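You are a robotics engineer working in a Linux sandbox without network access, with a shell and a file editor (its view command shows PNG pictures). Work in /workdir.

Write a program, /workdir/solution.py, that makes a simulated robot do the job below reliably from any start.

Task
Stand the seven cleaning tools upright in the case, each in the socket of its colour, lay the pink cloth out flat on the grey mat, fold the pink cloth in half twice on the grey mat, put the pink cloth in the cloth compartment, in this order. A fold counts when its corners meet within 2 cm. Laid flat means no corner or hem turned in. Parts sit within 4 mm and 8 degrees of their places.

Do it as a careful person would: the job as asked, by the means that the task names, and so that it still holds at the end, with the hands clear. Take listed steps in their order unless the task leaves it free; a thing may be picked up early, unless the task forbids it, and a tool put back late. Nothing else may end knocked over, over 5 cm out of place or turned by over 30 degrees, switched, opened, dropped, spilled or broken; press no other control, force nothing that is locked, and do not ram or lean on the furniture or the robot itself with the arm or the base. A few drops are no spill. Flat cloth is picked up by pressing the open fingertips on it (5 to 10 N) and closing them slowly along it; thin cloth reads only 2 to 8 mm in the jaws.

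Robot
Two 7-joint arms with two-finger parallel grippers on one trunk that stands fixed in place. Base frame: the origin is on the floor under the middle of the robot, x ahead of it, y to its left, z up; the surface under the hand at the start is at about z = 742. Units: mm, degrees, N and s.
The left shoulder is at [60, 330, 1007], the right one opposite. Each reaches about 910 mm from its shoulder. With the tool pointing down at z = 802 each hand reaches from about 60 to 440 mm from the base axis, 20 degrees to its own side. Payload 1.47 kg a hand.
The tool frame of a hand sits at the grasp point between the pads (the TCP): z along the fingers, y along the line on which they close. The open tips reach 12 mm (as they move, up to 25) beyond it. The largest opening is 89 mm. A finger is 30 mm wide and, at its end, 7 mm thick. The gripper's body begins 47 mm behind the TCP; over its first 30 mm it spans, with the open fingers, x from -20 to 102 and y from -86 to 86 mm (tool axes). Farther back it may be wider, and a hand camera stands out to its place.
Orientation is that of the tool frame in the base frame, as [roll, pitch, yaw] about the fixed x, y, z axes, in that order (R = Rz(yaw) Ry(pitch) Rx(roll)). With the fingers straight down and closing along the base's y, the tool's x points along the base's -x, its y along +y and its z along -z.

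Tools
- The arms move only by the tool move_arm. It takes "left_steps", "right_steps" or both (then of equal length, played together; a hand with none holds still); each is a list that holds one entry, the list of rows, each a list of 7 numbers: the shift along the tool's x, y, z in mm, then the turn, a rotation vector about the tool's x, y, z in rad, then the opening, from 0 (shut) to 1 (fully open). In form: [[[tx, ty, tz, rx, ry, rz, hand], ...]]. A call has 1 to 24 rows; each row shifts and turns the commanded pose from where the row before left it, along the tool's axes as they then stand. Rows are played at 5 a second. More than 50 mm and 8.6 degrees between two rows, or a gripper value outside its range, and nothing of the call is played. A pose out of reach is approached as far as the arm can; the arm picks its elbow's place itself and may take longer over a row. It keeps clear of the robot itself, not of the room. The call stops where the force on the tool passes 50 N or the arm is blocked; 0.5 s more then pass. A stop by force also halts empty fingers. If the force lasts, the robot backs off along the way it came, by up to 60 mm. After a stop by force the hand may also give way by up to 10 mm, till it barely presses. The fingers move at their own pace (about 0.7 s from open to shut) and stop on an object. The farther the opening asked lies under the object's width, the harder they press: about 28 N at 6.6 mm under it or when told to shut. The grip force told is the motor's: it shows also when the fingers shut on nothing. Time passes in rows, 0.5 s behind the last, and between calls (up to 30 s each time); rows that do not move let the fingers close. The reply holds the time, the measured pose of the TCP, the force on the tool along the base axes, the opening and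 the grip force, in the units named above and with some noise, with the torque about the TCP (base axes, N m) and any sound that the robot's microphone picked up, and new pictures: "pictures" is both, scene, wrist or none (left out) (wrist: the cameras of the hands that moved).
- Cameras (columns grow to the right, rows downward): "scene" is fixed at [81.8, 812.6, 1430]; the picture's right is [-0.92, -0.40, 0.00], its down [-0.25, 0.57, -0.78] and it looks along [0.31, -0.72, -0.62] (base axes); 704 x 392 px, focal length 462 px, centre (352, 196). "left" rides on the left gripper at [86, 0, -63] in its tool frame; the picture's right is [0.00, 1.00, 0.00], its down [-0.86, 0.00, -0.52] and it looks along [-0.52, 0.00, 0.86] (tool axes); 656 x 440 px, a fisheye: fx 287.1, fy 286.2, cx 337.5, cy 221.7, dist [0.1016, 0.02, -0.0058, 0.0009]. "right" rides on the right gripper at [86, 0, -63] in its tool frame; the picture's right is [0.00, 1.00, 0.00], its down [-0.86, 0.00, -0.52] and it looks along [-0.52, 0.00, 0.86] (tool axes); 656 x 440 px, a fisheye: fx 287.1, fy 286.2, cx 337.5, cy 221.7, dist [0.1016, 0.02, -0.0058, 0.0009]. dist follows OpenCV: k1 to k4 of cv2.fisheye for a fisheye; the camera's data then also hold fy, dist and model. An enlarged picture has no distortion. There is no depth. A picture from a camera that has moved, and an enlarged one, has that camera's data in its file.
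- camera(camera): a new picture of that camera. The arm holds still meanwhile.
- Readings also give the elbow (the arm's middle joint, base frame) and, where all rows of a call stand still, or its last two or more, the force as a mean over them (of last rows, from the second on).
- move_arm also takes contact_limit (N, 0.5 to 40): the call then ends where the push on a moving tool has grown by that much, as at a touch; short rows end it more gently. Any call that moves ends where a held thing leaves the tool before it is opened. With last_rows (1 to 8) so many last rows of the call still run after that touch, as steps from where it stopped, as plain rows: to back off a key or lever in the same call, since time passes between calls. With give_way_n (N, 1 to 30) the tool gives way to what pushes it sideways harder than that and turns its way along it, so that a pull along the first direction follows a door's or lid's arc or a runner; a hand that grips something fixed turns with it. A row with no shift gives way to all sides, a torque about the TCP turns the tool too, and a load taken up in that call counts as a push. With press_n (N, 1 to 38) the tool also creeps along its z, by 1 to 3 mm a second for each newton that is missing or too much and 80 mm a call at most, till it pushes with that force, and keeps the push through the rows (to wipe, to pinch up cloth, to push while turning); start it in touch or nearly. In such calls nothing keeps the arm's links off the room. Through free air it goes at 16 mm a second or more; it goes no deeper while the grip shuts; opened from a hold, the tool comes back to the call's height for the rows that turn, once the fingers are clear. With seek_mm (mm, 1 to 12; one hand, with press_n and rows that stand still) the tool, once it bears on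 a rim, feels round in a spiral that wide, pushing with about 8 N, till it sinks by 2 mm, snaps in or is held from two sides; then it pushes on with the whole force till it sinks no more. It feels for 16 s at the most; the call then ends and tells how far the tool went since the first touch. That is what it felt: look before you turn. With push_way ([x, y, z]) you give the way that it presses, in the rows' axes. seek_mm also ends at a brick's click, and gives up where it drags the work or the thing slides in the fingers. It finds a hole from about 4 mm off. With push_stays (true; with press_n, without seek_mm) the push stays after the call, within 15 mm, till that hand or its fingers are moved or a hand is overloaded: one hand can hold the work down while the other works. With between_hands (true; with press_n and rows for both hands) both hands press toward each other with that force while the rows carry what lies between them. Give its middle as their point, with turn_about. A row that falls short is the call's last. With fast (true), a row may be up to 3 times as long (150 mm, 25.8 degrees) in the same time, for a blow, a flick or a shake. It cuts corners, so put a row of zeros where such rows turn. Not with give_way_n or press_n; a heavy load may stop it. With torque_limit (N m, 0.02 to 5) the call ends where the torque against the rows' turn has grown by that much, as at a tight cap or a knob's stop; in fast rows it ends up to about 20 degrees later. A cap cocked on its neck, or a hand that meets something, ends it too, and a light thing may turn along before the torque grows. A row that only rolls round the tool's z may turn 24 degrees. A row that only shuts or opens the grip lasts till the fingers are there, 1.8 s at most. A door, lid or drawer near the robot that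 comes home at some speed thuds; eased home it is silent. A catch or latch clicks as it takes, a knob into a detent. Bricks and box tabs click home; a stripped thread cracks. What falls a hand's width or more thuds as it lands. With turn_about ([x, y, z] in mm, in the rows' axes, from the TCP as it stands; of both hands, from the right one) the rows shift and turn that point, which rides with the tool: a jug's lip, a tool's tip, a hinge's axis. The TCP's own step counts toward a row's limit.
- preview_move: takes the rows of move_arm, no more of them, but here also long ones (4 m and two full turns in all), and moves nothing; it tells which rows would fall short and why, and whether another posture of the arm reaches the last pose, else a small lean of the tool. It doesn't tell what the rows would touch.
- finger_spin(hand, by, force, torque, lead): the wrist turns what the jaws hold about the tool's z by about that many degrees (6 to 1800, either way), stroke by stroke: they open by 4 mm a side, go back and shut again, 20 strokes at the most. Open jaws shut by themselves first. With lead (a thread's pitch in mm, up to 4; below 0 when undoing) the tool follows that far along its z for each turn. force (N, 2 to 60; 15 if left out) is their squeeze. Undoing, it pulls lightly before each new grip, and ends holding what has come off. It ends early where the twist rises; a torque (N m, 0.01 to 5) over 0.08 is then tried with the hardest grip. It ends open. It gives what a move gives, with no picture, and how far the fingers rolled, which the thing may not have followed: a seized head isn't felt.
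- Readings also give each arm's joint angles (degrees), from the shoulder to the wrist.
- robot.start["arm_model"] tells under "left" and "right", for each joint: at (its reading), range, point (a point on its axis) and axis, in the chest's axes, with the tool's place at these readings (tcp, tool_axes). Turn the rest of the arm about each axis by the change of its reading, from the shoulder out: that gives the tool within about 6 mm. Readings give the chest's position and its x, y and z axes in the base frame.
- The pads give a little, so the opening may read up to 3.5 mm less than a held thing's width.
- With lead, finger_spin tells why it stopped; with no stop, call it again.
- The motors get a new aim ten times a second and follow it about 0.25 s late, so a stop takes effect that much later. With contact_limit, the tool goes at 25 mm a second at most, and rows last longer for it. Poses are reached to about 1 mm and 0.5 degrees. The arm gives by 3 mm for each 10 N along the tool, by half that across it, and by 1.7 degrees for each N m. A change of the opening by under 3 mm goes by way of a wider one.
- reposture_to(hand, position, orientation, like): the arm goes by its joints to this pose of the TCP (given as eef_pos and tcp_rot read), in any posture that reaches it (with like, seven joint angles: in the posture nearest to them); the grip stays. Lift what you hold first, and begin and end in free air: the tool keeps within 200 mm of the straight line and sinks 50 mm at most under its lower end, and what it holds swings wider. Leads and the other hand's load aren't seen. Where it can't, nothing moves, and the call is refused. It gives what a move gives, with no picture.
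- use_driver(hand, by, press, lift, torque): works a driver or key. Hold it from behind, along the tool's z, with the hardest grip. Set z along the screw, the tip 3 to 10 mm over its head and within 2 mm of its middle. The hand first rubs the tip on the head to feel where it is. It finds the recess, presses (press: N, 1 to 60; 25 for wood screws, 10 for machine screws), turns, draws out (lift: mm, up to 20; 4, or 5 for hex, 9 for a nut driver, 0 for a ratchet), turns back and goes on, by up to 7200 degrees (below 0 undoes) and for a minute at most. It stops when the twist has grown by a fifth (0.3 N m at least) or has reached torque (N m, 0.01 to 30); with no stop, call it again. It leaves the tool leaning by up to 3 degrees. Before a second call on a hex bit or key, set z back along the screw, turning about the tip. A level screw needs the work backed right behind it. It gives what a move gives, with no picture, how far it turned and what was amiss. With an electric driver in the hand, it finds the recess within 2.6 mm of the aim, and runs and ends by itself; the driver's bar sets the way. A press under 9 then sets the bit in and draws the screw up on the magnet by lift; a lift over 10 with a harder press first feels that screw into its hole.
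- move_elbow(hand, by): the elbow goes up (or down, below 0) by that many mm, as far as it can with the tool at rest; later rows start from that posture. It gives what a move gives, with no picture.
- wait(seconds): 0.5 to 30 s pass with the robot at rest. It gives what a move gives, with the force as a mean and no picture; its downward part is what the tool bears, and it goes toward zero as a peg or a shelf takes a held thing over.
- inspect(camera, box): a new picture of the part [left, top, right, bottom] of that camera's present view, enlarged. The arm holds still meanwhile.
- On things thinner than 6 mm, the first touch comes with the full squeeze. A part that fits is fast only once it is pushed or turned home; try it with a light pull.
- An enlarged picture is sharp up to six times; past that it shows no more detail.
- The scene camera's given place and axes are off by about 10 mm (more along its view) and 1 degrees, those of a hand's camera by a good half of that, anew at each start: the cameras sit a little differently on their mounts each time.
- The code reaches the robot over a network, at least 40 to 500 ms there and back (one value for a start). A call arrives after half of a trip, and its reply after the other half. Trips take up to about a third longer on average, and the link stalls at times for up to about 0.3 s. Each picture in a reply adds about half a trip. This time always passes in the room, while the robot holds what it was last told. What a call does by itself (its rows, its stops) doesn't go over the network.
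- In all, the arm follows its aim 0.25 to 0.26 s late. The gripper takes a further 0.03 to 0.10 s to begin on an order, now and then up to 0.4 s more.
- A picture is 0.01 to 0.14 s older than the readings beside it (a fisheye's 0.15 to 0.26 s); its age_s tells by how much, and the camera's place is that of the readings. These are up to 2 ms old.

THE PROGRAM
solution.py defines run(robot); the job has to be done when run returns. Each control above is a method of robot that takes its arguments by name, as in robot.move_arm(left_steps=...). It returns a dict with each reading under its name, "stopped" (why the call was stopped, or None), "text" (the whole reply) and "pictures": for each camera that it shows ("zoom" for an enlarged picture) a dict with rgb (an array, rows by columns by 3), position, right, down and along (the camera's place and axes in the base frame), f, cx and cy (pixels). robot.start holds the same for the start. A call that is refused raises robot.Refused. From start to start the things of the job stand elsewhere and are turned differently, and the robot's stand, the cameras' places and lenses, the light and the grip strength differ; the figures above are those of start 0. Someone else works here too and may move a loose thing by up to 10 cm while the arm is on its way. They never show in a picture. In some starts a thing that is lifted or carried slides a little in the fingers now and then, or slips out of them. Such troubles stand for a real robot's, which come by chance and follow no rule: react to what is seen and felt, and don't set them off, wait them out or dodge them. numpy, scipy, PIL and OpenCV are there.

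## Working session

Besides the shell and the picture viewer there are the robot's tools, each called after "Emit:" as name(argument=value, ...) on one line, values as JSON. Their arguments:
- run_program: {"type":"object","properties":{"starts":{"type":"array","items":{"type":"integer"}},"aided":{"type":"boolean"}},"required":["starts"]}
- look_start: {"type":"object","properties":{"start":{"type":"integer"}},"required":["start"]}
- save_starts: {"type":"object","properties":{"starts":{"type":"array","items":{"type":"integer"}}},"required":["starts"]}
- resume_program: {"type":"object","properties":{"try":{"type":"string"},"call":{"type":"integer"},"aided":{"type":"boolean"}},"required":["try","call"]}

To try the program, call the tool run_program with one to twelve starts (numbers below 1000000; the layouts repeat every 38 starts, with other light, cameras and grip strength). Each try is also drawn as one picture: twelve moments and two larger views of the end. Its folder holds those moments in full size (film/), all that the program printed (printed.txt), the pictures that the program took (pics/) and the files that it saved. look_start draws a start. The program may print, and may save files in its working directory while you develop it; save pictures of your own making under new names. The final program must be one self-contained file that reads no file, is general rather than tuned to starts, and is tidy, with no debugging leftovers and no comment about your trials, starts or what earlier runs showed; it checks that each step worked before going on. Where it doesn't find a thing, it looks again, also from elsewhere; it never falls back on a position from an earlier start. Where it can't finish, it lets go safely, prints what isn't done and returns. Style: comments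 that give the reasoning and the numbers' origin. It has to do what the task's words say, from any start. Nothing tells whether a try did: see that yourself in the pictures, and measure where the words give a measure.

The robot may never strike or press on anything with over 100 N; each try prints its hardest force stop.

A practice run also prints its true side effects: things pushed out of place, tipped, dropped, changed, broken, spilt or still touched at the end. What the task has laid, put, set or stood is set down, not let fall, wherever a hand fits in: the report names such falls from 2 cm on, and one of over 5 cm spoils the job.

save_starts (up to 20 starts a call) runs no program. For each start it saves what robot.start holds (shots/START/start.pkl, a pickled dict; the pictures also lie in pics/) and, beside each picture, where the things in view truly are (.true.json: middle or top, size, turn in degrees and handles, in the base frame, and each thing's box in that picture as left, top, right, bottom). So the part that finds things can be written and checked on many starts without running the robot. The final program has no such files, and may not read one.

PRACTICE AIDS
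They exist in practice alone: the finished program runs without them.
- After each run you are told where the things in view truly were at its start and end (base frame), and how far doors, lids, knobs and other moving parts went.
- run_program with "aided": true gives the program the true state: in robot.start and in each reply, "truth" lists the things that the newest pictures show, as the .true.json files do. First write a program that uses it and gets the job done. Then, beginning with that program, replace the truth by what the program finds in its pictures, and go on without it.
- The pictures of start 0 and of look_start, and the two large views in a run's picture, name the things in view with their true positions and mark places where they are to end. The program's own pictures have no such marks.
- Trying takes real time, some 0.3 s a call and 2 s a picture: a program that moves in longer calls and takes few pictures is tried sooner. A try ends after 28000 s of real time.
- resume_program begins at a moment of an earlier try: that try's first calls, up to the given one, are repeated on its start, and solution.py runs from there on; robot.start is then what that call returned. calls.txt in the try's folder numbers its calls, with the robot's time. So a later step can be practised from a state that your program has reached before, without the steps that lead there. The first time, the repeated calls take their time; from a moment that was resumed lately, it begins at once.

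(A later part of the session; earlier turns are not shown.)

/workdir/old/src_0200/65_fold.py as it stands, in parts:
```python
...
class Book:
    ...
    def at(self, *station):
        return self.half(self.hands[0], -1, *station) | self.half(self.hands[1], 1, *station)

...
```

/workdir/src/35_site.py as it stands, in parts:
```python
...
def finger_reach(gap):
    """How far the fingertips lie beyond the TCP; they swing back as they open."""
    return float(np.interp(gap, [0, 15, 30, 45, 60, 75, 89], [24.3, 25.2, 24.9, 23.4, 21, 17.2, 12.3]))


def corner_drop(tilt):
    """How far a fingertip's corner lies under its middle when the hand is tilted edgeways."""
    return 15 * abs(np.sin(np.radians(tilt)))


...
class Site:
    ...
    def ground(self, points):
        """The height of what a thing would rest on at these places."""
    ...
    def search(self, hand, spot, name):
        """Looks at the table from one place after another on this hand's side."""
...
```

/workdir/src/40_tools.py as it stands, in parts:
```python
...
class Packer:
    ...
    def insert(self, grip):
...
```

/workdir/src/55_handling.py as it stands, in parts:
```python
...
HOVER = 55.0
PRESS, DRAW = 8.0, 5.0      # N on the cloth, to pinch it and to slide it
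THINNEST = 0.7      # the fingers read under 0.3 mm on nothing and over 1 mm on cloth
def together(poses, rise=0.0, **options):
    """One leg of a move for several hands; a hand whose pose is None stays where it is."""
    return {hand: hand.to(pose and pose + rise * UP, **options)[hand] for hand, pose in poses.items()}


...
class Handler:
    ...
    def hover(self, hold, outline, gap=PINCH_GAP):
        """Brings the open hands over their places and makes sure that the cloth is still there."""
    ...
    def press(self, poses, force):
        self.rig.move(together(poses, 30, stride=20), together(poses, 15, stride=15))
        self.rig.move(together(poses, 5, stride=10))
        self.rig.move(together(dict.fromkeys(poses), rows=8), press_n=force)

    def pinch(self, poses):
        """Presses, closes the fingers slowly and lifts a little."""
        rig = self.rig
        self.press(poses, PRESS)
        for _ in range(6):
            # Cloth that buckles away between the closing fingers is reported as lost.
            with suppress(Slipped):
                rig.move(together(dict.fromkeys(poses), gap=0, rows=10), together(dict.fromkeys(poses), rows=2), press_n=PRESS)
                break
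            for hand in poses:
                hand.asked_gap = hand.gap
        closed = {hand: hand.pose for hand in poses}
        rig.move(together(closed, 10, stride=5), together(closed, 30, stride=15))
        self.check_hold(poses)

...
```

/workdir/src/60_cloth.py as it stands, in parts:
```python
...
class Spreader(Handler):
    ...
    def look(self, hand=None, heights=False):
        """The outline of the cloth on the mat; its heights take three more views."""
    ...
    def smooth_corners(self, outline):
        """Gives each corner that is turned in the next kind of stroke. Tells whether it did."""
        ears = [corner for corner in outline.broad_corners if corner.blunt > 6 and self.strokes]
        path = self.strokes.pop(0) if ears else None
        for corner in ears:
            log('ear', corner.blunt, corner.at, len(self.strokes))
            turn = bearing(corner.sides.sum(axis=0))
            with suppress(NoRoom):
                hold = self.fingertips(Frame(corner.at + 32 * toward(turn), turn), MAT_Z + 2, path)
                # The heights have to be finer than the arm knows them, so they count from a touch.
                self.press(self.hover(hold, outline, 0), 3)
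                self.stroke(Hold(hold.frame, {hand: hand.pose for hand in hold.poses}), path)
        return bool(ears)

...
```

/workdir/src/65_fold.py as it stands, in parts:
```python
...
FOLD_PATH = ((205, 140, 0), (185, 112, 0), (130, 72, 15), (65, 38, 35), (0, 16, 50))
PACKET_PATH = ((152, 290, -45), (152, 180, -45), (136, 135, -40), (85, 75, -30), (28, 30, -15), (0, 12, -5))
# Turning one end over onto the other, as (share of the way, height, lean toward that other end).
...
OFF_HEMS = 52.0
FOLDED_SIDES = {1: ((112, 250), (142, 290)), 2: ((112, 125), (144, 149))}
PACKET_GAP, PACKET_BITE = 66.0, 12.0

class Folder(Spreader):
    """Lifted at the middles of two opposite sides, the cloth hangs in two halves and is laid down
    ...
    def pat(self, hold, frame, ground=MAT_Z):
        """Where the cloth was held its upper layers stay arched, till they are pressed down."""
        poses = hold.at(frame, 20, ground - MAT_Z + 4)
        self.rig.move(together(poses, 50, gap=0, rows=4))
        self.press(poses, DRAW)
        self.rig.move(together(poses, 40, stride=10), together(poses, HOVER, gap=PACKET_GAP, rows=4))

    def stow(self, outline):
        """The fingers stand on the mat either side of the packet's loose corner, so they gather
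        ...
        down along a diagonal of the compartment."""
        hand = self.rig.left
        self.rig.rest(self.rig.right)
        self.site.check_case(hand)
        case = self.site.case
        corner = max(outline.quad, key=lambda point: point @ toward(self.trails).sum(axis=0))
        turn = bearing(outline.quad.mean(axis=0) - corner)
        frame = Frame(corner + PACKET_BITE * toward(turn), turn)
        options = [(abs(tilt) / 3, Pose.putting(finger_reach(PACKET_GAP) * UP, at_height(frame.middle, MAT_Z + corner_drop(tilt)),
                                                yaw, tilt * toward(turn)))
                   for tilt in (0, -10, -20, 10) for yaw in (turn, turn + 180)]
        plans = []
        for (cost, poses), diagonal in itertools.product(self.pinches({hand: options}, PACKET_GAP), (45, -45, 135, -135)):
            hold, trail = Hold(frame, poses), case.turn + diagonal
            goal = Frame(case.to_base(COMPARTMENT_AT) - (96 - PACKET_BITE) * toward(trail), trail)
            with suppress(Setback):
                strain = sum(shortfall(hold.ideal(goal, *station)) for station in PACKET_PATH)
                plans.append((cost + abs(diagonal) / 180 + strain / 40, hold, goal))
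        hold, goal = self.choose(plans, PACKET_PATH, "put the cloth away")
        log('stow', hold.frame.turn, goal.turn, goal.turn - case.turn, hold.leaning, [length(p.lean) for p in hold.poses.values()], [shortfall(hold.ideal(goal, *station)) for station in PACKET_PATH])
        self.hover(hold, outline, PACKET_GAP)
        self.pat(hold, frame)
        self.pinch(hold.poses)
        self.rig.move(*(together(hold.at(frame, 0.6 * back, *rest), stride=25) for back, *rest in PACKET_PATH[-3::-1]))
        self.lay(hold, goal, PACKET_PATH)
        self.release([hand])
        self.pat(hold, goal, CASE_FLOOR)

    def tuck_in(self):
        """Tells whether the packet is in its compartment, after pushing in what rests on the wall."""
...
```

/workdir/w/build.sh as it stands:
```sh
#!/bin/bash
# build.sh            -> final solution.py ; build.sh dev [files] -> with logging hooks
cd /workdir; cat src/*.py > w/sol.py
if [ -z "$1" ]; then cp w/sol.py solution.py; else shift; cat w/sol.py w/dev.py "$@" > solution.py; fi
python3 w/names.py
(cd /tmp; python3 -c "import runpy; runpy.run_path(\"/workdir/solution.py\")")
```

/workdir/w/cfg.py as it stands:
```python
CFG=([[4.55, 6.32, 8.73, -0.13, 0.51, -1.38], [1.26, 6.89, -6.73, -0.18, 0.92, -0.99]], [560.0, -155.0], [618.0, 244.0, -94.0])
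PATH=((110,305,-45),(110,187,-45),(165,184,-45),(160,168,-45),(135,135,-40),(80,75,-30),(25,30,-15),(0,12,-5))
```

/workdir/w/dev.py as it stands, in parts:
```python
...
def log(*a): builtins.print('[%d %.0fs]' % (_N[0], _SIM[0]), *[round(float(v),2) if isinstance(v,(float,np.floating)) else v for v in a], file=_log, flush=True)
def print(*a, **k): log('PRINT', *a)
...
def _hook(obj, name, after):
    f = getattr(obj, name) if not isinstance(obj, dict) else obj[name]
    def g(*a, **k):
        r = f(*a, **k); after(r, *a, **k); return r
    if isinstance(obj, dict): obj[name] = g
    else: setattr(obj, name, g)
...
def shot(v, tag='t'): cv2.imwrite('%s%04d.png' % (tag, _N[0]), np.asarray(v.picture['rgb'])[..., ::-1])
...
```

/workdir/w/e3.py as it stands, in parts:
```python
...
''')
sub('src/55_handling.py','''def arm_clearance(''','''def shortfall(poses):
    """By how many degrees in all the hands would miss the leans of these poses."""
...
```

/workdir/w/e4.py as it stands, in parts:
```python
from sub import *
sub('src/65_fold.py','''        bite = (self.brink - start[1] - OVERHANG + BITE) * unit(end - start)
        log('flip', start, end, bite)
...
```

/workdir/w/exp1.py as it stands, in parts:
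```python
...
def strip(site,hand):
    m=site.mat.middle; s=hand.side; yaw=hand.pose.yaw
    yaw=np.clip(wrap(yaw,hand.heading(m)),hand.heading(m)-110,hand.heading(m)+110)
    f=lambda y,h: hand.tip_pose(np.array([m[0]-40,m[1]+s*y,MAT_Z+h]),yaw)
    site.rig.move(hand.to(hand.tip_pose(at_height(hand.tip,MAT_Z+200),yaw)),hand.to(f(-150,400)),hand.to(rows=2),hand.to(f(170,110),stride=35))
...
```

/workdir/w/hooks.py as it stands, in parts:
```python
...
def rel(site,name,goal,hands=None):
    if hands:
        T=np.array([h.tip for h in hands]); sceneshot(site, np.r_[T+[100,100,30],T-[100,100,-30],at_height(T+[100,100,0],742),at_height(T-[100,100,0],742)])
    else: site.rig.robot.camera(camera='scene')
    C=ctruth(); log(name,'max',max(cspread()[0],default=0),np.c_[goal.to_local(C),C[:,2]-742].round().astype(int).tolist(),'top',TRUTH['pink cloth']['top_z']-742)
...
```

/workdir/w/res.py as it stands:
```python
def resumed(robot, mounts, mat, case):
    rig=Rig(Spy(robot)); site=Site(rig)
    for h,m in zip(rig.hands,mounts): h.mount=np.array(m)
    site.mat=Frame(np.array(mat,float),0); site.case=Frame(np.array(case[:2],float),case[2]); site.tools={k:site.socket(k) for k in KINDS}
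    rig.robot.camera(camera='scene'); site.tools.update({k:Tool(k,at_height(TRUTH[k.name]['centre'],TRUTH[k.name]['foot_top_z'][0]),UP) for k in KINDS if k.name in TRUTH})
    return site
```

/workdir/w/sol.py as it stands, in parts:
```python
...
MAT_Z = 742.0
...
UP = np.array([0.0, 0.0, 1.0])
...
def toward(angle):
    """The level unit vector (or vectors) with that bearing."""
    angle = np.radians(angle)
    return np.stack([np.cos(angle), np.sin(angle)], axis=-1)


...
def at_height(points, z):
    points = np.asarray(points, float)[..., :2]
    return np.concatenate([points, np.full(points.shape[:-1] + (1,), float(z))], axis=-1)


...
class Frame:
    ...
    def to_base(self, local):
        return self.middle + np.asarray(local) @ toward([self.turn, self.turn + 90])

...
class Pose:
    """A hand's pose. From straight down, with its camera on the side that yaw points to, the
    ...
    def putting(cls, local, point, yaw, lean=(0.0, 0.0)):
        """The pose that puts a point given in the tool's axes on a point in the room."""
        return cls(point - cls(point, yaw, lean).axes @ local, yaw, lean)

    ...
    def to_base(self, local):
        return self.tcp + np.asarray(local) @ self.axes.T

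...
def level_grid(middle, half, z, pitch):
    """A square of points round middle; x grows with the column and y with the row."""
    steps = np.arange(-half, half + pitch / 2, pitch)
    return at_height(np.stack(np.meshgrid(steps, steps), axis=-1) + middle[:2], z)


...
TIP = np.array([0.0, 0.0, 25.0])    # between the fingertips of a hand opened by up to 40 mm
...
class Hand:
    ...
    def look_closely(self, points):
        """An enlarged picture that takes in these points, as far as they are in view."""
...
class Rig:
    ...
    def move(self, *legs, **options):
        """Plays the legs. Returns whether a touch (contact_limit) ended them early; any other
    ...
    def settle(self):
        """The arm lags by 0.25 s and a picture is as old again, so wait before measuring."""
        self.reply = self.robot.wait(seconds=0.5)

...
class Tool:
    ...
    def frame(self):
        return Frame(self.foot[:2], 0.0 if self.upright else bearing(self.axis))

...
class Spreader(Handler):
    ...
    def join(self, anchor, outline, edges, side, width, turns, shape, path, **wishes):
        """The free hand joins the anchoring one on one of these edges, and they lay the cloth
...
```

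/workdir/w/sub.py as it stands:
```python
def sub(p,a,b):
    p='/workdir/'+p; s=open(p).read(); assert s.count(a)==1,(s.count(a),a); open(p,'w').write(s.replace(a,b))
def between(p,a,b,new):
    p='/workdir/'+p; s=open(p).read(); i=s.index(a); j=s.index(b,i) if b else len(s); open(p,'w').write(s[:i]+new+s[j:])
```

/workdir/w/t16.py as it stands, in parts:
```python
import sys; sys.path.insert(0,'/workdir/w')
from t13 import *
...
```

```bash
cd /workdir; python3 - <<'E'
import sys; sys.path.insert(0,'/workdir/w')
from sub import sub
f='src/55_handling.py'
sub(f,'''    def pinch(self, poses):
        """Presses, closes the fingers slowly and lifts a little."""
        rig = self.rig
        self.press(poses, PRESS)
''','''    def pinch(self, poses, slide=None):
        """Presses, closes the fingers slowly and lifts a little. With slide, the fingers come
        down that far short of their places and get there along the ground."""
        rig = self.rig
        if slide is None:
            self.press(poses, PRESS)
        else:
            self.press({hand: pose + -slide for hand, pose in poses.items()}, TOUCH)
            rig.move(together({hand: hand.pose + slide for hand in poses}, stride=5), press_n=TOUCH)
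''')
sub(f,'''PRESS, DRAW = 8.0, 5.0      # N on the cloth, to pinch it and to slide it''','''PRESS, DRAW, TOUCH = 8.0, 5.0, 3.0      # N, to pinch the cloth, to slide it and to feel the ground''')
sub('src/60_cloth.py','self.press(self.hover(hold, outline, 0), 3)','self.press(self.hover(hold, outline, 0), TOUCH)')
f='src/65_fold.py'
sub(f,'PACKET_GAP, PACKET_BITE = 66.0, 12.0','PACKET_GAP, PACKET_BITE = 84.0, 24.0')
sub(f,'        self.pinch(hold.poses)\n','        self.pinch(hold.poses, slide=at_height(PACKET_BITE * toward(turn), 0))\n')
sub(f,'for tilt in (0, -10, -20, 10) for yaw','for tilt in (0, -10, -20, 10) for yaw')
sub(f,'FOLDED_SIDES = {1: ((112, 250), (142, 290)),','FOLDED_SIDES = {1: ((112, 250), (150, 290)),')
E
cat > w/exp25.py <<'E'
def run(robot):
    site=resumed(robot,*CFG); f=Folder(site); rig=site.rig; hand=rig.left
    def near(name):
        hold,goal=_HOLD[0]; rel(site,name,goal); rig.settle(); shot(hand.look_closely(level_grid(goal.to_base((10,0)),50,752,50)))
    _hook(Handler,'lay',lambda *a:near('ST laid')); _hook(Handler,'release',lambda *a:near('ST released'))
    _hook(Folder,'pat',lambda r,s,h,fr,*a:a and near('ST patted'))
    try:
        o=f.look(); f.trails=[180,90]; f.stow(o); f.tuck_in()
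    except Exception:
        log(traceback.format_exc())
E
w/build.sh dev w/cfg.py w/res.py w/hooks.py w/exp25.py
```

```text
(no output)
```

Emit:
resume_program(try="072_start7", call=196, aided=true)

```text
start 7: the program ran to its end; ended at 504 s after 61 calls; force stops 0; side effects: none; picture: runs/083_start7/film.png
truly, at the start (base frame, mm): black kit case middle [618.0, 244.0, 755.0], turned -94.0 degrees; blue screen spray middle [405.0, 447.0, 788.0], turned 42.0 degrees; red air duster middle [441.0, 161.0, 792.0], turned -107.0 degrees; purple dropper bottle middle [427.0, 94.0, 779.0], turned -81.0 degrees; yellow keyboard brush middle [385.0, 283.0, 783.0], turned -88.0 degrees; green gel pot middle [462.0, 235.0, 768.0], turned 141.0 degrees; orange swab tube middle [383.0, 205.0, 782.0], turned 174.0 degrees; teal lens pen middle [472.0, 94.0, 778.0], turned 41.0 degrees; pink cloth middle [587.0, -113.0, 760.0], its own corners [[494.0, -69.0, 757.0], [564.0, -99.0, 743.0], [570.0, -166.0, 765.0], [652.0, -12.0, 743.0]], 32% lying open; grey mat top [560.0, -155.0, 742.0], turned -90.0 degrees; cloth compartment top [615.0, 189.0, 746.0], turned -94.0 degrees
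truly, at the end (base frame, mm): black kit case middle [618.0, 244.0, 755.0], turned -94.0 degrees; blue screen spray middle [405.0, 447.0, 788.0], turned 42.0 degrees; red air duster middle [441.0, 161.0, 792.0], turned -107.0 degrees; purple dropper bottle middle [427.0, 94.0, 779.0], turned -81.0 degrees; yellow keyboard brush middle [385.0, 283.0, 783.0], turned -88.0 degrees; green gel pot middle [462.0, 235.0, 768.0], turned 141.0 degrees; orange swab tube middle [383.0, 205.0, 782.0], turned 174.0 degrees; teal lens pen middle [472.0, 94.0, 778.0], turned 41.0 degrees; pink cloth middle [618.0, 188.0, 757.0], its own corners [[678.0, 256.0, 758.0], [635.0, 275.0, 747.0], [683.0, 252.0, 747.0], [696.0, 239.0, 753.0]], 25% lying open; grey mat top [560.0, -155.0, 742.0], turned -90.0 degrees; cloth compartment top [615.0, 189.0, 746.0], turned -94.0 degrees
truly, parts that move: light switch rocker turns from -7 (shut) to 7 (open) degrees: 7 at the start, 7 to 7 on the way, 7 at the end
```

```bash
cd /workdir; d=$(ls -d runs/083*); grep -E '\] (pinched|hang|ST|stow|Trace)|press_n' $d/log.txt | cut -c1-170; python3 w/mont.py 4 400 $d/[tsco]0*.png
```

```text
[12 410s] stow -47.21 -137.16 -45.0 1 [np.float64(10.0)] [np.float64(0.0), np.float64(0.0), np.float64(0.0), np.float64(0.0), np.float64(0.0), np.float64(0.0)]
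[20 426s]   . e_arm 8 {'press_n': 5.0} 8r L [ 417.3 -124.7  772.7] F[-0.8  0.4  4.4] M[-2 -7  0] rot[10.2 -0.1] g0.0/18 J[ 35  32  17 112 -20  28  19]  
[24 434s]   . e_arm 8 {'press_n': 3.0} 2r L [388.6 -93.5 758.4] F[-1.1  0.8  2.8] M[12 -2 -1] rot[10.2 -0.3] g84.1/2 J[ 36  28  16 122 -22  22  22]  
[25 436s]   . e_arm 5 {'press_n': 3.0} 2r L [ 404.6 -110.8  758. ] F[-2.   0.6  3.6] M[13 -8 -5] rot[10.1 -0.3] g84.1/1 J[ 36  31  16 117 -21  24  21]  
[26 441s]   . e_arm 12 {'press_n': 8.0} 25r L [ 404.8 -112.   769.1] F[-2.1  0.   5.6] M[ 0  0 -2] rot[10.5 -0. ] g4.7/13 J[ 35  30  17 117 -21  25  20]  
[27 442s] pinched l 4.2 corner [-21.1   1.6  -5.4]
[30 446s] hang max 32 [[88, 4, 314], [66, -53, 80], [72, -1, 286], [75, 1, 295]] top 314.0
[34 459s] ST laid max 64 [[-3, 4, 39], [2, -50, 5], [-20, 2, 9], [-18, 2, 18]] top 49.0
[39 465s] ST released max 69 [[-13, -8, 32], [3, -51, 5], [-17, 1, 5], [-17, 15, 15]] top 38.0
[45 474s]   . e_arm 8 {'press_n': 5.0} 7r L [661.6 227.2 777.6] F[ 0.4 -1.1  5. ] M[ 5 -2  3] rot[ 9.5 -0.4] g0.0/17 J[ -12   47   25   84  -13   58 -122]  
[47 477s] ST patted max 71 [[-16, -9, 16], [3, -52, 5], [-17, -3, 5], [-17, 16, 11]] top 36.0
[52 485s] stowed? [135.2 114.1 160.3 132.8] [ 6.1 10.1 12.3  5.4] 2.12
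[61 503s] stowed? [137.3 113.7 154.9 132.1] [ 6.1 10.6 11.6  6.8] -2.34
[61 503s] STOWED True ([12, 19, 25, 48, 53, 71], [16.0, 5.0, 5.0, 11.0]) [[-68.0, 56.0], [-86.0, 12.0], [-65.0, 61.0], [-52.0, 74.0]]
```

View /workdir/w/a.png

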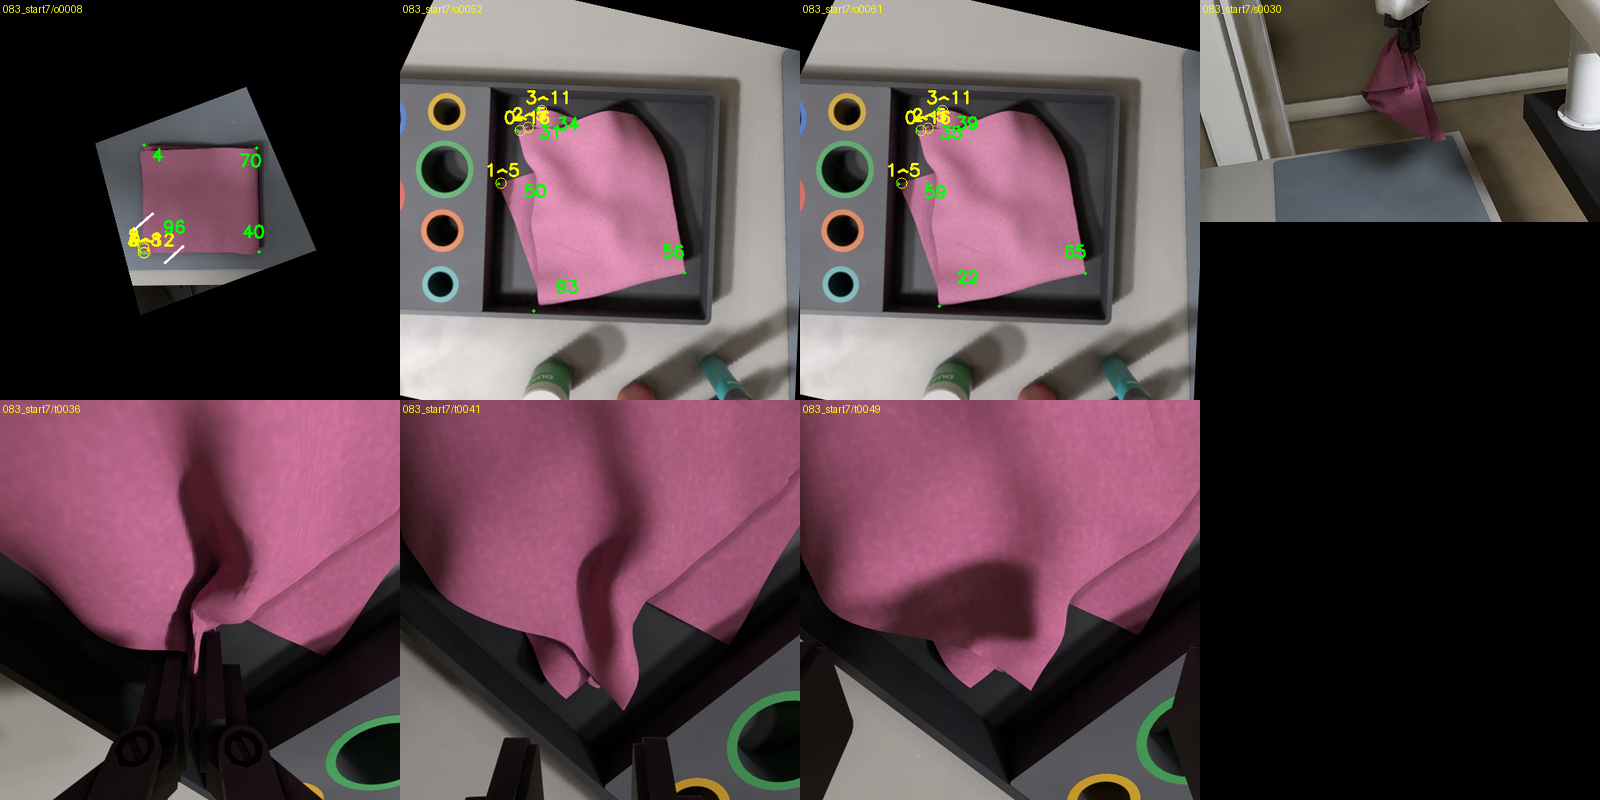

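```bash
cd /workdir; grep -o "rot%s.*" w/dev.py | cut -c1-700; for d in runs/07[3-9]_* runs/08[01]_*; do grep -q '\] stow ' $d/log.txt && { echo -n "${d#runs/} "; sed -n '/\] stow /,$p' $d/log.txt | grep -E "press_n': 8|\] hang" | head -3 | sed -E 's/^.*\] F/F/; s/J\[.*//; s/^.*hang max [0-9]+//; s/top.*//' | tr '\n' ' ' | tr -s ' '| cut -c1-230; echo; }; done | grep .
```

```text
rot%s' % (np.rint(100 * np.array(r[h + '_moment']) @ Rotation.from_euler('xyz', r[h + '_tcp_rot'], degrees=True).as_matrix()).astype(int), np.degrees(np.arcsin(Rotation.from_euler('xyz', r[h + '_tcp_rot'], degrees=True).as_matrix()[2, :2]))) if 'press_n' in kw else '', r[h + '_finger_gap'], r[h + '_grasp_force'], np.round(r[h + '_joint angles']).astype(int)) for h in hs], r['text'].split('time_s')[0].strip()[:260].replace('\n', ' '), (r['stopped'] or '')[:110])
073_start7 F[-4.6 0.9 10.2] M[ -9 -10 7] rot[ 0.1 -0. ] g67.6/4 F[-3. -1.6 8.5] M[-10 -9 -2] rot[ 0.1 -0.2] g6.0/2 [[178, 0, 216], [172, -1, 204], [173, 1, 203], [176, 1, 218]] 
075_start7 F[-1.9 2.5 6.4] M[ 6 -11 -4] rot[ 0.1 -0. ] g71.9/4 F[-0.8 1.3 1.4] M[-7 -3 -1] rot[ 0. -0.] g54.4/0 
076_start7 F[-1.7 2.2 7.8] M[-1 -9 11] rot[ 0.1 -0.1] g72.4/2 F[0.4 0.5 7.5] M[ 2 -5 4] rot[0.1 0.1] g5.9/3 [[83, 1, 324], [85, 4, 304], [84, 4, 309], [85, 1, 316]] 
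077_start40 F[-0.9 -0.8 5.2] M[ -3 -10 1] rot[0.1 0.1] g65.1/1 F[-0.2 0.1 9.3] M[ -1 -13 0] rot[ 0.3 -0. ] g4.4/28 [[88, 0, 320], [91, 0, 299], [90, 0, 303], [92, -1, 308]] 
077_start41 F[-2.5 2.4 7.8] M[-4 -4 2] rot[ 0. -0.2] g67.0/2 F[0.9 0.4 7. ] M[7 5 0] rot[0. 0.1] g2.2/25 [[92, 3, 322], [83, 2, 301], [89, 2, 308], [95, 3, 316]] 
077_start43 F[-2.9 1.9 9.5] M[ -1 -10 8] rot[0.1 0. ] g67.5/5 F[-0.8 2.4 9.3] M[ 3 -1 -4] rot[ 0. -0.1] g3.3/28 [[82, 0, 316], [80, 0, 296], [80, 1, 308], [82, 1, 310]] 
077_start58 F[-1.5 3.3 6.5] M[ 2 -14 0] rot[ 0.1 -0.2] g66.8/1 F[-1. -0.8 7.6] M[ 5 -9 -2] rot[ 0.2 -0. ] g3.5/20 [[82, 1, 300], [84, 1, 307], [84, 1, 312], [92, 0, 319]] 
077_start60 F[-2.5 2.7 8.7] M[0 0 1] rot[-9.8 0. ] g66.8/2 F[ 2.3 -0.1 7.8] M[ 5 11 1] rot[-9.6 -0. ] g7.3/5 [[75, -1, 325], [88, -2, 298], [80, 3, 306], [81, -1, 310]] 
077_start71 F[-1.2 0.6 4.4] M[-7 -8 0] rot[0.1 0.2] g64.9/1 F[ 0.9 -0.6 6.3] M[ 3 -6 3] rot[ 0.4 -0. ] g6.2/5 [[84, 4, 319], [85, 0, 312], [88, 6, 331], [85, -1, 300]] 
077_start74 F[-0.5 0.7 4.9] M[ 0 -6 2] rot[0.1 0. ] g64.8/1 F[-0.8 0.8 7.6] M[ 1 -3 -3] rot[ 0.1 -0. ] g5.1/5 [[91, -2, 310], [94, -2, 326], [96, -1, 303], [94, 1, 304]] 
079_start7 F[-3.9 4.9 10.9] M[ -1 -14 -2] rot[ 0.1 -0. ] g67.4/5 F[-1.6 0.3 8.6] M[ -1 -14 -5] rot[0.2 0. ] g4.8/6 
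080_start7 F[-0.6 -0.9 3.8] M[-3 6 5] rot[-0.1 0.1] g68.3/0 F[-0.5 2.3 2. ] M[-5 -7 5] rot[ 0.3 -0.2] g52.7/0 F[-0.9 0.5 7.1] M[ 2 -11 1] rot[ 0.2 -0. ] g6.1/7 
081_start38 F[-2.5 3.1 8.4] M[ 2 -4 -6] rot[0. 0.] g66.3/2 F[0.9 1.8 8.4] M[6 0 2] rot[0. 0.1] g6.3/5 [[89, 0, 286], [99, 0, 299], [91, 3, 299], [97, 4, 299]] 
081_start42 F[-2.6 1.3 5.2] M[0 1 0] rot[0. 0.2] g66.7/1 F[2.1 2.1 9.2] M[ 6 -12 2] rot[ 0.3 -0.1] g6.2/5 [[86, -4, 299], [89, 0, 299], [90, -2, 314], [91, -2, 284]] 
081_start44 F[-1.3 -0.7 5. ] M[-5 -7 -1] rot[ 0.1 -0. ] g66.6/0 F[0.9 1.5 7.6] M[ 2 -7 3] rot[ 0.1 -0. ] g4.4/6 [[93, 2, 303], [76, -40, 64], [94, 4, 283], [96, 3, 288]] 
081_start46 F[-2.9 3.8 7.1] M[ 0 -6 2] rot[ 0. -0.] g66.8/1 F[-2.9 -0.8 7.3] M[-11 0 -2] rot[ 0. -0.2] g3.6/22 [[93, 1, 304], [88, 0, 286], [87, 1, 295], [98, 1, 297]] 
081_start51 F[-0.6 3.5 8.5] M[ 15 -17 2] rot[0.1 0.1] g66.7/2 F[-0.6 2.6 9.5] M[ 9 -11 2] rot[ 0.1 -0. ] g6.4/3 [[91, -1, 295], [97, 0, 301], [99, 2, 311], [98, -2, 283]] 
081_start55 F[-3. 2.9 8.3] M[ 1 -4 -1] rot[0.1 0. ] g66.5/2 F[0.8 1.5 7.2] M[-2 -9 5] rot[ 0.1 -0.1] g4.1/28 [[88, 2, 293], [100, 2, 287], [91, 2, 296], [90, 0, 293]] 
081_start60 F[-3. 3.3 9.3] M[-8 2 1] rot[-9.9 -0.1] g66.9/2 F[-2.2 0.6 8.6] M[-4 8 5] rot[-9.4 -0. ] g5.5/6 [[88, -1, 292], [77, -32, 96], [90, 2, 286], [89, -1, 291]] 
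081_start73 F[-1.4 0.2 5.6] M[ -7 -10 5] rot[0.1 0. ] g66.3/0 F[-1.2 0.8 7.5] M[-1 -2 -3] rot[0. 0.] g5.2/4 [[93, -2, 306], [95, 0, 287], [97, -1, 298], [100, 0, 297]] 
```

```bash
cd /workdir; python3 - <<'E'
import sys; sys.path.insert(0,'/workdir/w')
from sub import sub
f='src/65_fold.py'
sub(f,'''        options = [(abs(tilt) / 3, Pose.putting(finger_reach(PACKET_GAP) * UP, at_height(frame.middle, MAT_Z + corner_drop(tilt)),
                                                yaw, tilt * toward(turn)))
                   for tilt in (0, -10, -20, 10) for yaw in (turn, turn + 180)]''','''        options = [(-tilt / 6, Pose.putting(TIP, at_height(frame.middle, MAT_Z + corner_drop(tilt)), yaw, tilt * toward(turn)))
                   for tilt in (-3, -12, -22, -32) for yaw in (turn, turn + 180)]''')
sub(f,'self.pinch(hold.poses, slide=','self.pinch(hold.at(frame, height=TIP[2] - finger_reach(PACKET_GAP)), slide=')
sub(f,'((152, 290, -45), (152, 180, -45), (136, 135, -40), (85, 75, -30), (28, 30, -15), (0, 12, -5))','((145, 285, -42), (145, 168, -42), (130, 125, -37), (82, 68, -27), (28, 25, -12), (0, 7, -2))')
sub(f,'poses = hold.at(frame, 20, ground - MAT_Z + 4)','poses = hold.at(frame, 32 - PACKET_BITE, ground - MAT_Z)')
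E
w/build.sh dev w/cfg.py w/res.py w/hooks.py w/exp25.py
```

```text
(no output)
```

Emit:
resume_program(try="072_start7", call=196, aided=true)

```text
start 7: the program ran to its end; ended at 490 s after 52 calls; force stops 0; side effects: none; picture: runs/084_start7/film.png
truly, at the start (base frame, mm): black kit case middle [618.0, 244.0, 755.0], turned -94.0 degrees; blue screen spray middle [405.0, 447.0, 788.0], turned 42.0 degrees; red air duster middle [441.0, 161.0, 792.0], turned -107.0 degrees; purple dropper bottle middle [427.0, 94.0, 779.0], turned -81.0 degrees; yellow keyboard brush middle [385.0, 283.0, 783.0], turned -88.0 degrees; green gel pot middle [462.0, 235.0, 768.0], turned 141.0 degrees; orange swab tube middle [383.0, 205.0, 782.0], turned 174.0 degrees; teal lens pen middle [472.0, 94.0, 778.0], turned 41.0 degrees; pink cloth middle [587.0, -113.0, 760.0], its own corners [[494.0, -69.0, 757.0], [564.0, -99.0, 743.0], [570.0, -166.0, 765.0], [652.0, -12.0, 743.0]], 32% lying open; grey mat top [560.0, -155.0, 742.0], turned -90.0 degrees; cloth compartment top [615.0, 189.0, 746.0], turned -94.0 degrees
truly, at the end (base frame, mm): black kit case middle [618.0, 244.0, 755.0], turned -94.0 degrees; blue screen spray middle [405.0, 447.0, 788.0], turned 42.0 degrees; red air duster middle [441.0, 161.0, 792.0], turned -107.0 degrees; purple dropper bottle middle [427.0, 94.0, 779.0], turned -81.0 degrees; yellow keyboard brush middle [385.0, 283.0, 783.0], turned -88.0 degrees; green gel pot middle [462.0, 235.0, 768.0], turned 141.0 degrees; orange swab tube middle [383.0, 205.0, 782.0], turned 174.0 degrees; teal lens pen middle [472.0, 94.0, 778.0], turned 41.0 degrees; pink cloth middle [617.0, 188.0, 756.0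], its own corners [[683.0, 256.0, 760.0], [639.0, 268.0, 747.0], [670.0, 262.0, 747.0], [669.0, 266.0, 751.0]], 23% lying open; grey mat top [560.0, -155.0, 742.0], turned -90.0 degrees; cloth compartment top [615.0, 189.0, 746.0], turned -94.0 degrees
truly, parts that move: light switch rocker turns from -7 (shut) to 7 (open) degrees: 7 at the start, 7 to 7 on the way, 7 at the end
```

```bash
cd /workdir; d=$(ls -d runs/084*); grep -E '\] (pinched|hang|ST|stow|Trace)|press_n' $d/log.txt | cut -c1-150; python3 w/mont.py 4 330 $d/[tsco]0*.png
```

```text
[12 410s] stow -47.21 -137.17 -45.0 1 [np.float64(3.0)] [np.float64(0.0), np.float64(0.0), np.float64(0.0), np.float64(0.0), np.float64(0.0), np.float
[20 425s]   . e_arm 8 {'press_n': 5.0} 7r L [ 412.2 -118.9  770.6] F[-1.1  1.8  5.9] M[-2 -1 -1] rot[-3.1  0.1] g0.1/18 J[ 34  38  20 100 -16  48  15]
[24 433s]   . e_arm 8 {'press_n': 3.0} 1r L [390.3 -94.8 772.1] F[ 0.4 -0.6 -0.3] M[0 1 3] rot[-3.1  0.4] g83.9/0 J[ 33  32  21 109 -15  45  15]  
[25 434s]   . e_arm 5 {'press_n': 3.0} 2r L [ 405.8 -112.5  765.3] F[ 0.  -0.2 -0.3] M[ 0  1 -3] rot[-3.1  0.4] g83.9/0 J[ 34  37  20 102 -16  47  15]
[26 444s]   . e_arm 12 {'press_n': 8.0} 25r L [ 409.4 -112.1  769.8] F[1.3 3.1 7.8] M[12 11 -4] rot[-2.4  0.1] g7.7/5 J[ 34  36  20 102 -16  46  15]  
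[27 446s] pinched l 6.9 corner [-16.6   2.1  -4.1]
[30 450s] hang max 23 [[70, 1, 313], [64, -34, 96], [72, -1, 290], [69, -1, 301]] top 313.0
[34 463s] ST laid max 56 [[-17, -1, 35], [5, -43, 5], [-17, -1, 11], [-18, -2, 19]] top 47.0
[39 469s] ST released max 66 [[-15, 3, 48], [4, -44, 5], [-12, -18, 8], [-16, -20, 18]] top 48.0
[45 478s]   . e_arm 8 {'press_n': 5.0} 10r L [666.7 232.4 776.3] F[-0.8  0.   4.5] M[-3  7  1] rot[-3.1 -0.2] g0.2/16 J[ -10   43   24   93  -25   48 
[47 481s] ST patted max 47 [[-19, -6, 18], [5, -45, 5], [-14, -19, 5], [-16, -23, 9]] top 39.0
[52 489s] stowed? [128.  114.8 137.1 123.3] [3.3 3.3 6.7 2.2] -6.88
[52 489s] STOWED True ([5, 19, 19, 30, 31, 47], [18.0, 5.0, 5.0, 9.0]) [[-69.0, 60.0], [-79.0, 16.0], [-74.0, 47.0], [-78.0, 46.0]]
```

View /workdir/w/a.png

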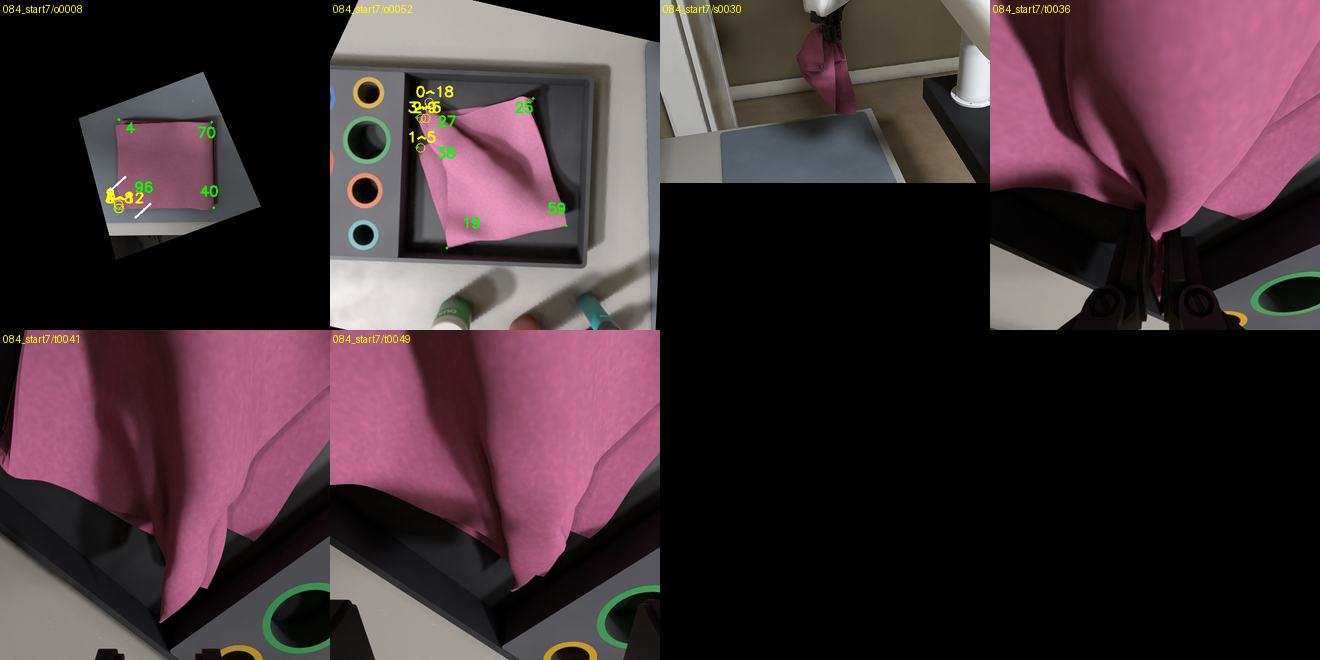

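```bash
cd /workdir; sed -i 's/height=TIP\[2\] - finger_reach(PACKET_GAP)/height=finger_reach(PACKET_GAP) - TIP[2]/' src/65_fold.py; w/build.sh dev w/cfg.py w/res.py w/hooks.py w/exp25.py
```

```text
(no output)
```

Emit:
resume_program(try="072_start7", call=196, aided=true)

```text
start 7: the program ran to its end; ended at 485 s after 52 calls; force stops 0; side effects: none; picture: runs/085_start7/film.png
truly, at the start (base frame, mm): black kit case middle [618.0, 244.0, 755.0], turned -94.0 degrees; blue screen spray middle [405.0, 447.0, 788.0], turned 42.0 degrees; red air duster middle [441.0, 161.0, 792.0], turned -107.0 degrees; purple dropper bottle middle [427.0, 94.0, 779.0], turned -81.0 degrees; yellow keyboard brush middle [385.0, 283.0, 783.0], turned -88.0 degrees; green gel pot middle [462.0, 235.0, 768.0], turned 141.0 degrees; orange swab tube middle [383.0, 205.0, 782.0], turned 174.0 degrees; teal lens pen middle [472.0, 94.0, 778.0], turned 41.0 degrees; pink cloth middle [587.0, -113.0, 760.0], its own corners [[494.0, -69.0, 757.0], [564.0, -99.0, 743.0], [570.0, -166.0, 765.0], [652.0, -12.0, 743.0]], 32% lying open; grey mat top [560.0, -155.0, 742.0], turned -90.0 degrees; cloth compartment top [615.0, 189.0, 746.0], turned -94.0 degrees
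truly, at the end (base frame, mm): black kit case middle [618.0, 244.0, 755.0], turned -94.0 degrees; blue screen spray middle [405.0, 447.0, 788.0], turned 42.0 degrees; red air duster middle [441.0, 161.0, 792.0], turned -107.0 degrees; purple dropper bottle middle [427.0, 94.0, 779.0], turned -81.0 degrees; yellow keyboard brush middle [385.0, 283.0, 783.0], turned -88.0 degrees; green gel pot middle [462.0, 235.0, 768.0], turned 141.0 degrees; orange swab tube middle [383.0, 205.0, 782.0], turned 174.0 degrees; teal lens pen middle [472.0, 94.0, 778.0], turned 41.0 degrees; pink cloth middle [622.0, 189.0, 751.0], its own corners [[691.0, 247.0, 756.0], [697.0, 243.0, 747.0], [698.0, 240.0, 748.0], [696.0, 245.0, 755.0]], 24% lying open; grey mat top [560.0, -155.0, 742.0], turned -90.0 degrees; cloth compartment top [615.0, 189.0, 746.0], turned -94.0 degrees
truly, parts that move: light switch rocker turns from -7 (shut) to 7 (open) degrees: 7 at the start, 7 to 7 on the way, 7 at the end
```

```bash
cd /workdir; d=$(ls -d runs/085*); grep -E '\] (pinched|hang|ST|Trace)|press_n' $d/log.txt | cut -c1-130; python3 w/mont.py 4 330 $d/[tsco]0*.png
```

```text
[20 425s]   . e_arm 8 {'press_n': 5.0} 9r L [ 411.6 -118.7  770.8] F[-1.3  0.2  4.4] M[ 2 -1  0] rot[-3.  0.] g0.0/18 J[ 34  38  2
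[24 432s]   . e_arm 8 {'press_n': 3.0} 2r L [390.4 -94.9 756.4] F[-0.4 -0.4  2.8] M[12  6 -9] rot[-3.  -0.3] g84.6/1 J[ 34  34  20
[25 434s]   . e_arm 5 {'press_n': 3.0} 2r L [ 406.9 -113.   756.9] F[ 0.  -0.7 -0.5] M[-3  0  0] rot[-3.2 -0. ] g84.6/0 J[ 35  38 
[26 440s]   . e_arm 12 {'press_n': 8.0} 20r L [ 407.6 -114.8  767.5] F[-2.  -0.5  7.3] M[-5 12 -3] rot[-2.6  0. ] g6.4/14 J[ 34  3
[27 441s] pinched l 6.4 corner [-8.5  0.5 -3.8]
[30 445s] hang max 31 [[70, 1, 322], [79, 2, 292], [73, 5, 300], [71, 1, 309]] top 324.0
[34 458s] ST laid max 31 [[-14, -2, 43], [-9, 0, 12], [-12, 2, 19], [-14, -1, 28]] top 43.0
[39 464s] ST released max 23 [[-17, 7, 28], [-19, 13, 5], [-16, 11, 9], [-17, 13, 25]] top 33.0
[45 473s]   . e_arm 8 {'press_n': 5.0} 10r L [667.4 232.1 774.9] F[-1.3  0.6  5.9] M[ 1  0 -2] rot[-3.4 -0.1] g0.0/18 J[  -9   43 
[47 476s] ST patted max 12 [[-19, 6, 14], [-21, 13, 5], [-19, 16, 6], [-21, 11, 13]] top 33.0
[52 484s] STOWED True ([3, 5, 8, 8, 11, 12], [14.0, 5.0, 6.0, 13.0]) [[-60.0, 69.0], [-56.0, 75.0], [-53.0, 76.0], [-58.0, 74.0]]
```

View /workdir/w/a.png

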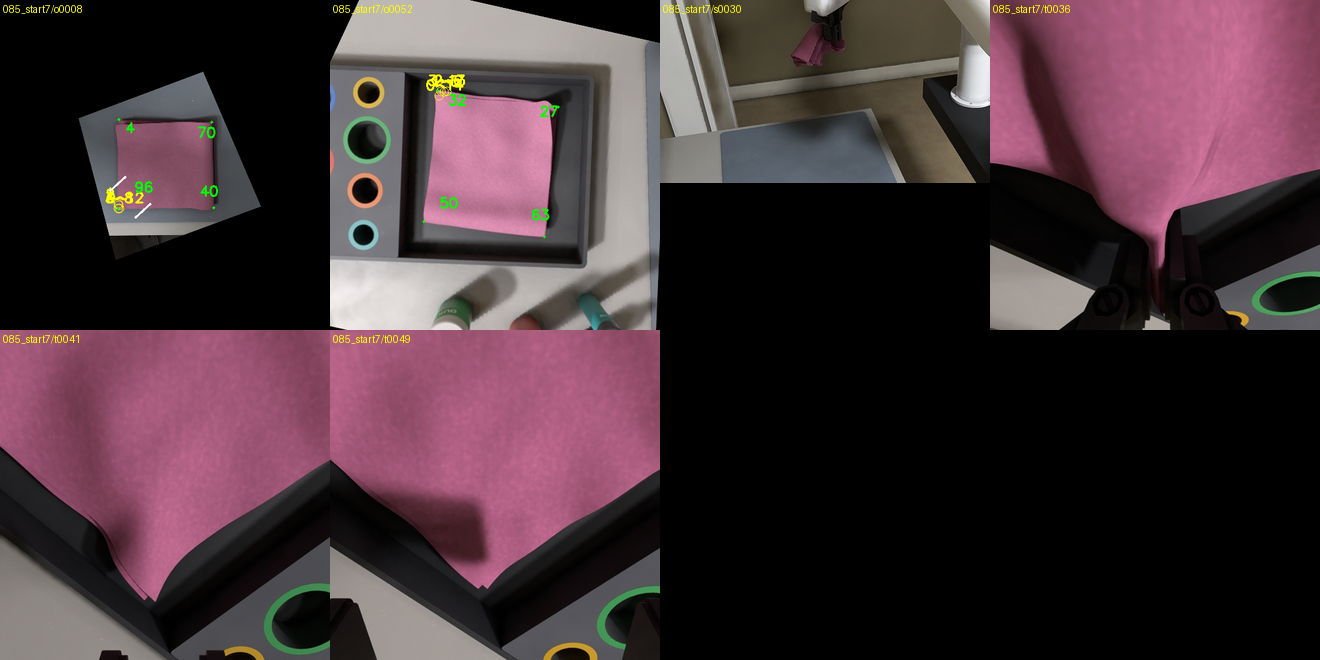

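```bash
cd /workdir; python3 - <<'E'
import sys; sys.path.insert(0,'/workdir/w')
from sub import sub
sub('src/55_handling.py','''stride=5), press_n=TOUCH)
''','''stride=5), press_n=TOUCH)
            rig.move(together(dict.fromkeys(poses), rows=4), press_n=PRESS)
''')
E
grep 'stowed?' runs/085*/log.txt; cat > w/fe.py <<'E'
import sys,re,glob,numpy as np,itertools
for d in sorted(sum([glob.glob(f'/workdir/runs/{a}_*') for a in sys.argv[1:]],[])):
    out='';on=False
    for l in open(d+'/log.txt'):
        t=l.split('] ',1)[-1].strip()
        if t.startswith('fold ['): on=True; out+='\n'+d.split('/')[-1].replace('start','')+' '+re.search(r'\[[-\d, ]+\]',t[6:]).group().replace(' ','')
        if not on: continue
        if t.startswith('pinched'): out+=' g'+t.split()[2]
        if t.startswith(('ONCE','FOLDED')):
            C=np.array(eval(re.search(r'\[\[.*\]\]',t).group()))
            P=[(a,b) if a[2]>=b[2] else (b,a) for a,b in itertools.combinations(C,2) if np.linalg.norm(a-b)<120]
            if t[0]=='O': out+=' o%s'%t.split()[2]
            elif len(P)<=2: out+=' F1:%s '%t.split()[2]+''.join(str((a-b).tolist()).replace(' ','') for a,b in sorted(P,key=lambda p:-p[0][1]))
            else:
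                C=C[np.argsort(C[:,2],kind='stable')]; out+=' F2:%s '%t.split()[2]+str((C[1:]-C[0]).tolist()).replace(' ','')
        if t.startswith('folded?'):
            a=[np.array(x.split(),float) for x in re.findall(r'\[(.*?)\]',t)]; out+=' s%s m%d'%(str(np.sort(a[0]).round().astype(int).tolist()).replace(' ',''),a[1].max())
        if t.startswith(('stow ','anchor')): on=False
    print(out,end='')
print()
E
python3 w/fe.py '07[0-9]' 081
```

```text
[52 484s] stowed? [133.5 117.9 129.2 120.4] [2.9 3.4 0.1 1.2] -18.91

070_7 [12,12] g4.2 g3.3 o2 o4 F1:7 [1,0,2][-1,-7,2] s[125,127,250,257] m4 F2:31 [[0,1,1],[0,31,7],[1,28,11]] s[125,128,153,155] m2
071_7 [12,12] g3.2 g3.0 o2 o2 F1:7 [0,-1,2][0,-7,3] s[124,126,252,253] m5
072_7 [12,12] g4.7 g3.2 o1 o6 F1:8 [1,0,1][-2,-5,6] s[125,127,272,273] m8 F2:11 [[-1,-1,1],[-4,-1,7],[-2,-4,11]] s[127,129,139,140] m3
077_40 [12,12] g4.0 g3.9 o3 o3 F1:3 [1,-2,2][1,2,2] s[124,127,275,276] m5 F2:7 [[0,-1,2],[6,-2,3],[6,-1,5]] s[127,129,139,139] m3
077_41 [12,12] g3.0 g2.4 o10 o12 F1:12 [0,-5,2][11,-3,4] s[125,130,277,277] m9 F2:13 [[0,-3,2],[-5,-8,7],[7,-3,10]] s[130,135,138,141] m6
077_43 [12,12] g3.2 g2.7 o8 o10 F1:10 [-3,-3,0][5,3,9] s[126,127,269,274] m8 F2:11 [[3,4,1],[-2,-2,8],[-3,0,10]] s[130,130,138,140] m2
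077_55 [11,11] g8.6 g3.2 o20 o20 F1:20 [17,-6,10][-2,2,2] s[124,144,269,279] m8
077_58 [12,12] g3.8 g4.2 o7 o7 F1:7 [-2,0,7][-5,-2,3] s[126,127,279,284] m7 F2:7 [[-4,-2,5],[-1,4,6],[2,-1,7]] s[127,128,139,144] m3
077_60 [12,12] g3.4 g3.5 o5 o5 F1:6 [0,3,5][3,4,4] s[126,126,273,279] m4 F2:8 [[0,2,1],[-1,0,6],[-2,1,8]] s[129,130,138,140] m2
077_71 [12,12] g2.3 g3.2 o12 o11 F1:17 [3,4,1][-3,1,17] s[125,142,272,274] m7 F2:17 [[-3,-3,0],[2,-1,2],[7,-1,14]] s[137,137,141,143] m5
077_74 [12,12] g2.6 g2.2 o21 o19 F1:19 [4,8,0][-11,-15,7] s[139,139,272,287] m9 F2:16 [[-2,-3,0],[0,3,1],[8,-10,8]] s[139,142,142,144] m4
081_38 [12,12] g2.3 g4.2 o14 o14 F1:14 [3,-9,11][2,-6,6] s[133,141,274,274] m9 F2:19 [[2,-7,10],[7,4,11],[6,-3,18]] s[137,139,144,144] m4
081_39 [12,12] g3.4 g2.8 o4 o5 F1:5 [2,-1,2][3,1,5] s[123,143,271,277] m12
081_42 [12,12] g3.2 g3.2 o11 o12 F1:12 [-3,-1,6][5,6,10] s[126,126,275,279] m3 F2:12 [[-3,0,2],[-2,-8,3],[-4,-4,11]] s[127,129,139,140] m3
081_44 [12,12] g4.6 g3.4 o10 o11 F1:11 [-9,-7,0][1,5,9] s[124,126,276,277] m8 F2:15 [[9,11,0],[0,0,7],[0,4,11]] s[128,132,137,146] m6
081_46 [12,12] g3.2 g3.1 o10 o11 F1:12 [3,2,4][9,8,1] s[125,127,270,273] m5 F2:11 [[2,2,4],[5,-8,7],[2,-3,8]] s[127,130,138,140] m2
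081_51 [12,12] g2.9 g3.6 o21 o20 F1:21 [0,9,2][-12,8,16] s[126,132,275,280] m10 F2:21 [[-2,-21,1],[-4,-9,2],[6,-3,8]] s[129,130,141,147] m6
081_55 [12,12] g9.5 g3.7 o27 o28 F1:27 [24,2,13][-1,4,6] s[126,136,266,287] m11 F2:24 [[22,4,11],[6,1,12],[6,1,15]] s[139,141,143,143] m4
081_60 [12,12] g3.1 g3.3 o7 o7 F1:8 [0,6,5][1,6,6] s[124,126,273,278] m4 F2:16 [[-1,5,6],[-3,-1,14],[-2,3,16]] s[129,132,139,142] m2
081_73 [12,12] g3.1 g3.0 o10 o13 F1:13 [4,-7,2][-13,-1,1] s[126,128,270,280] m8 F2:14 [[-2,-2,2],[4,-4,2],[9,2,10]] s[128,132,133,147] m5
```

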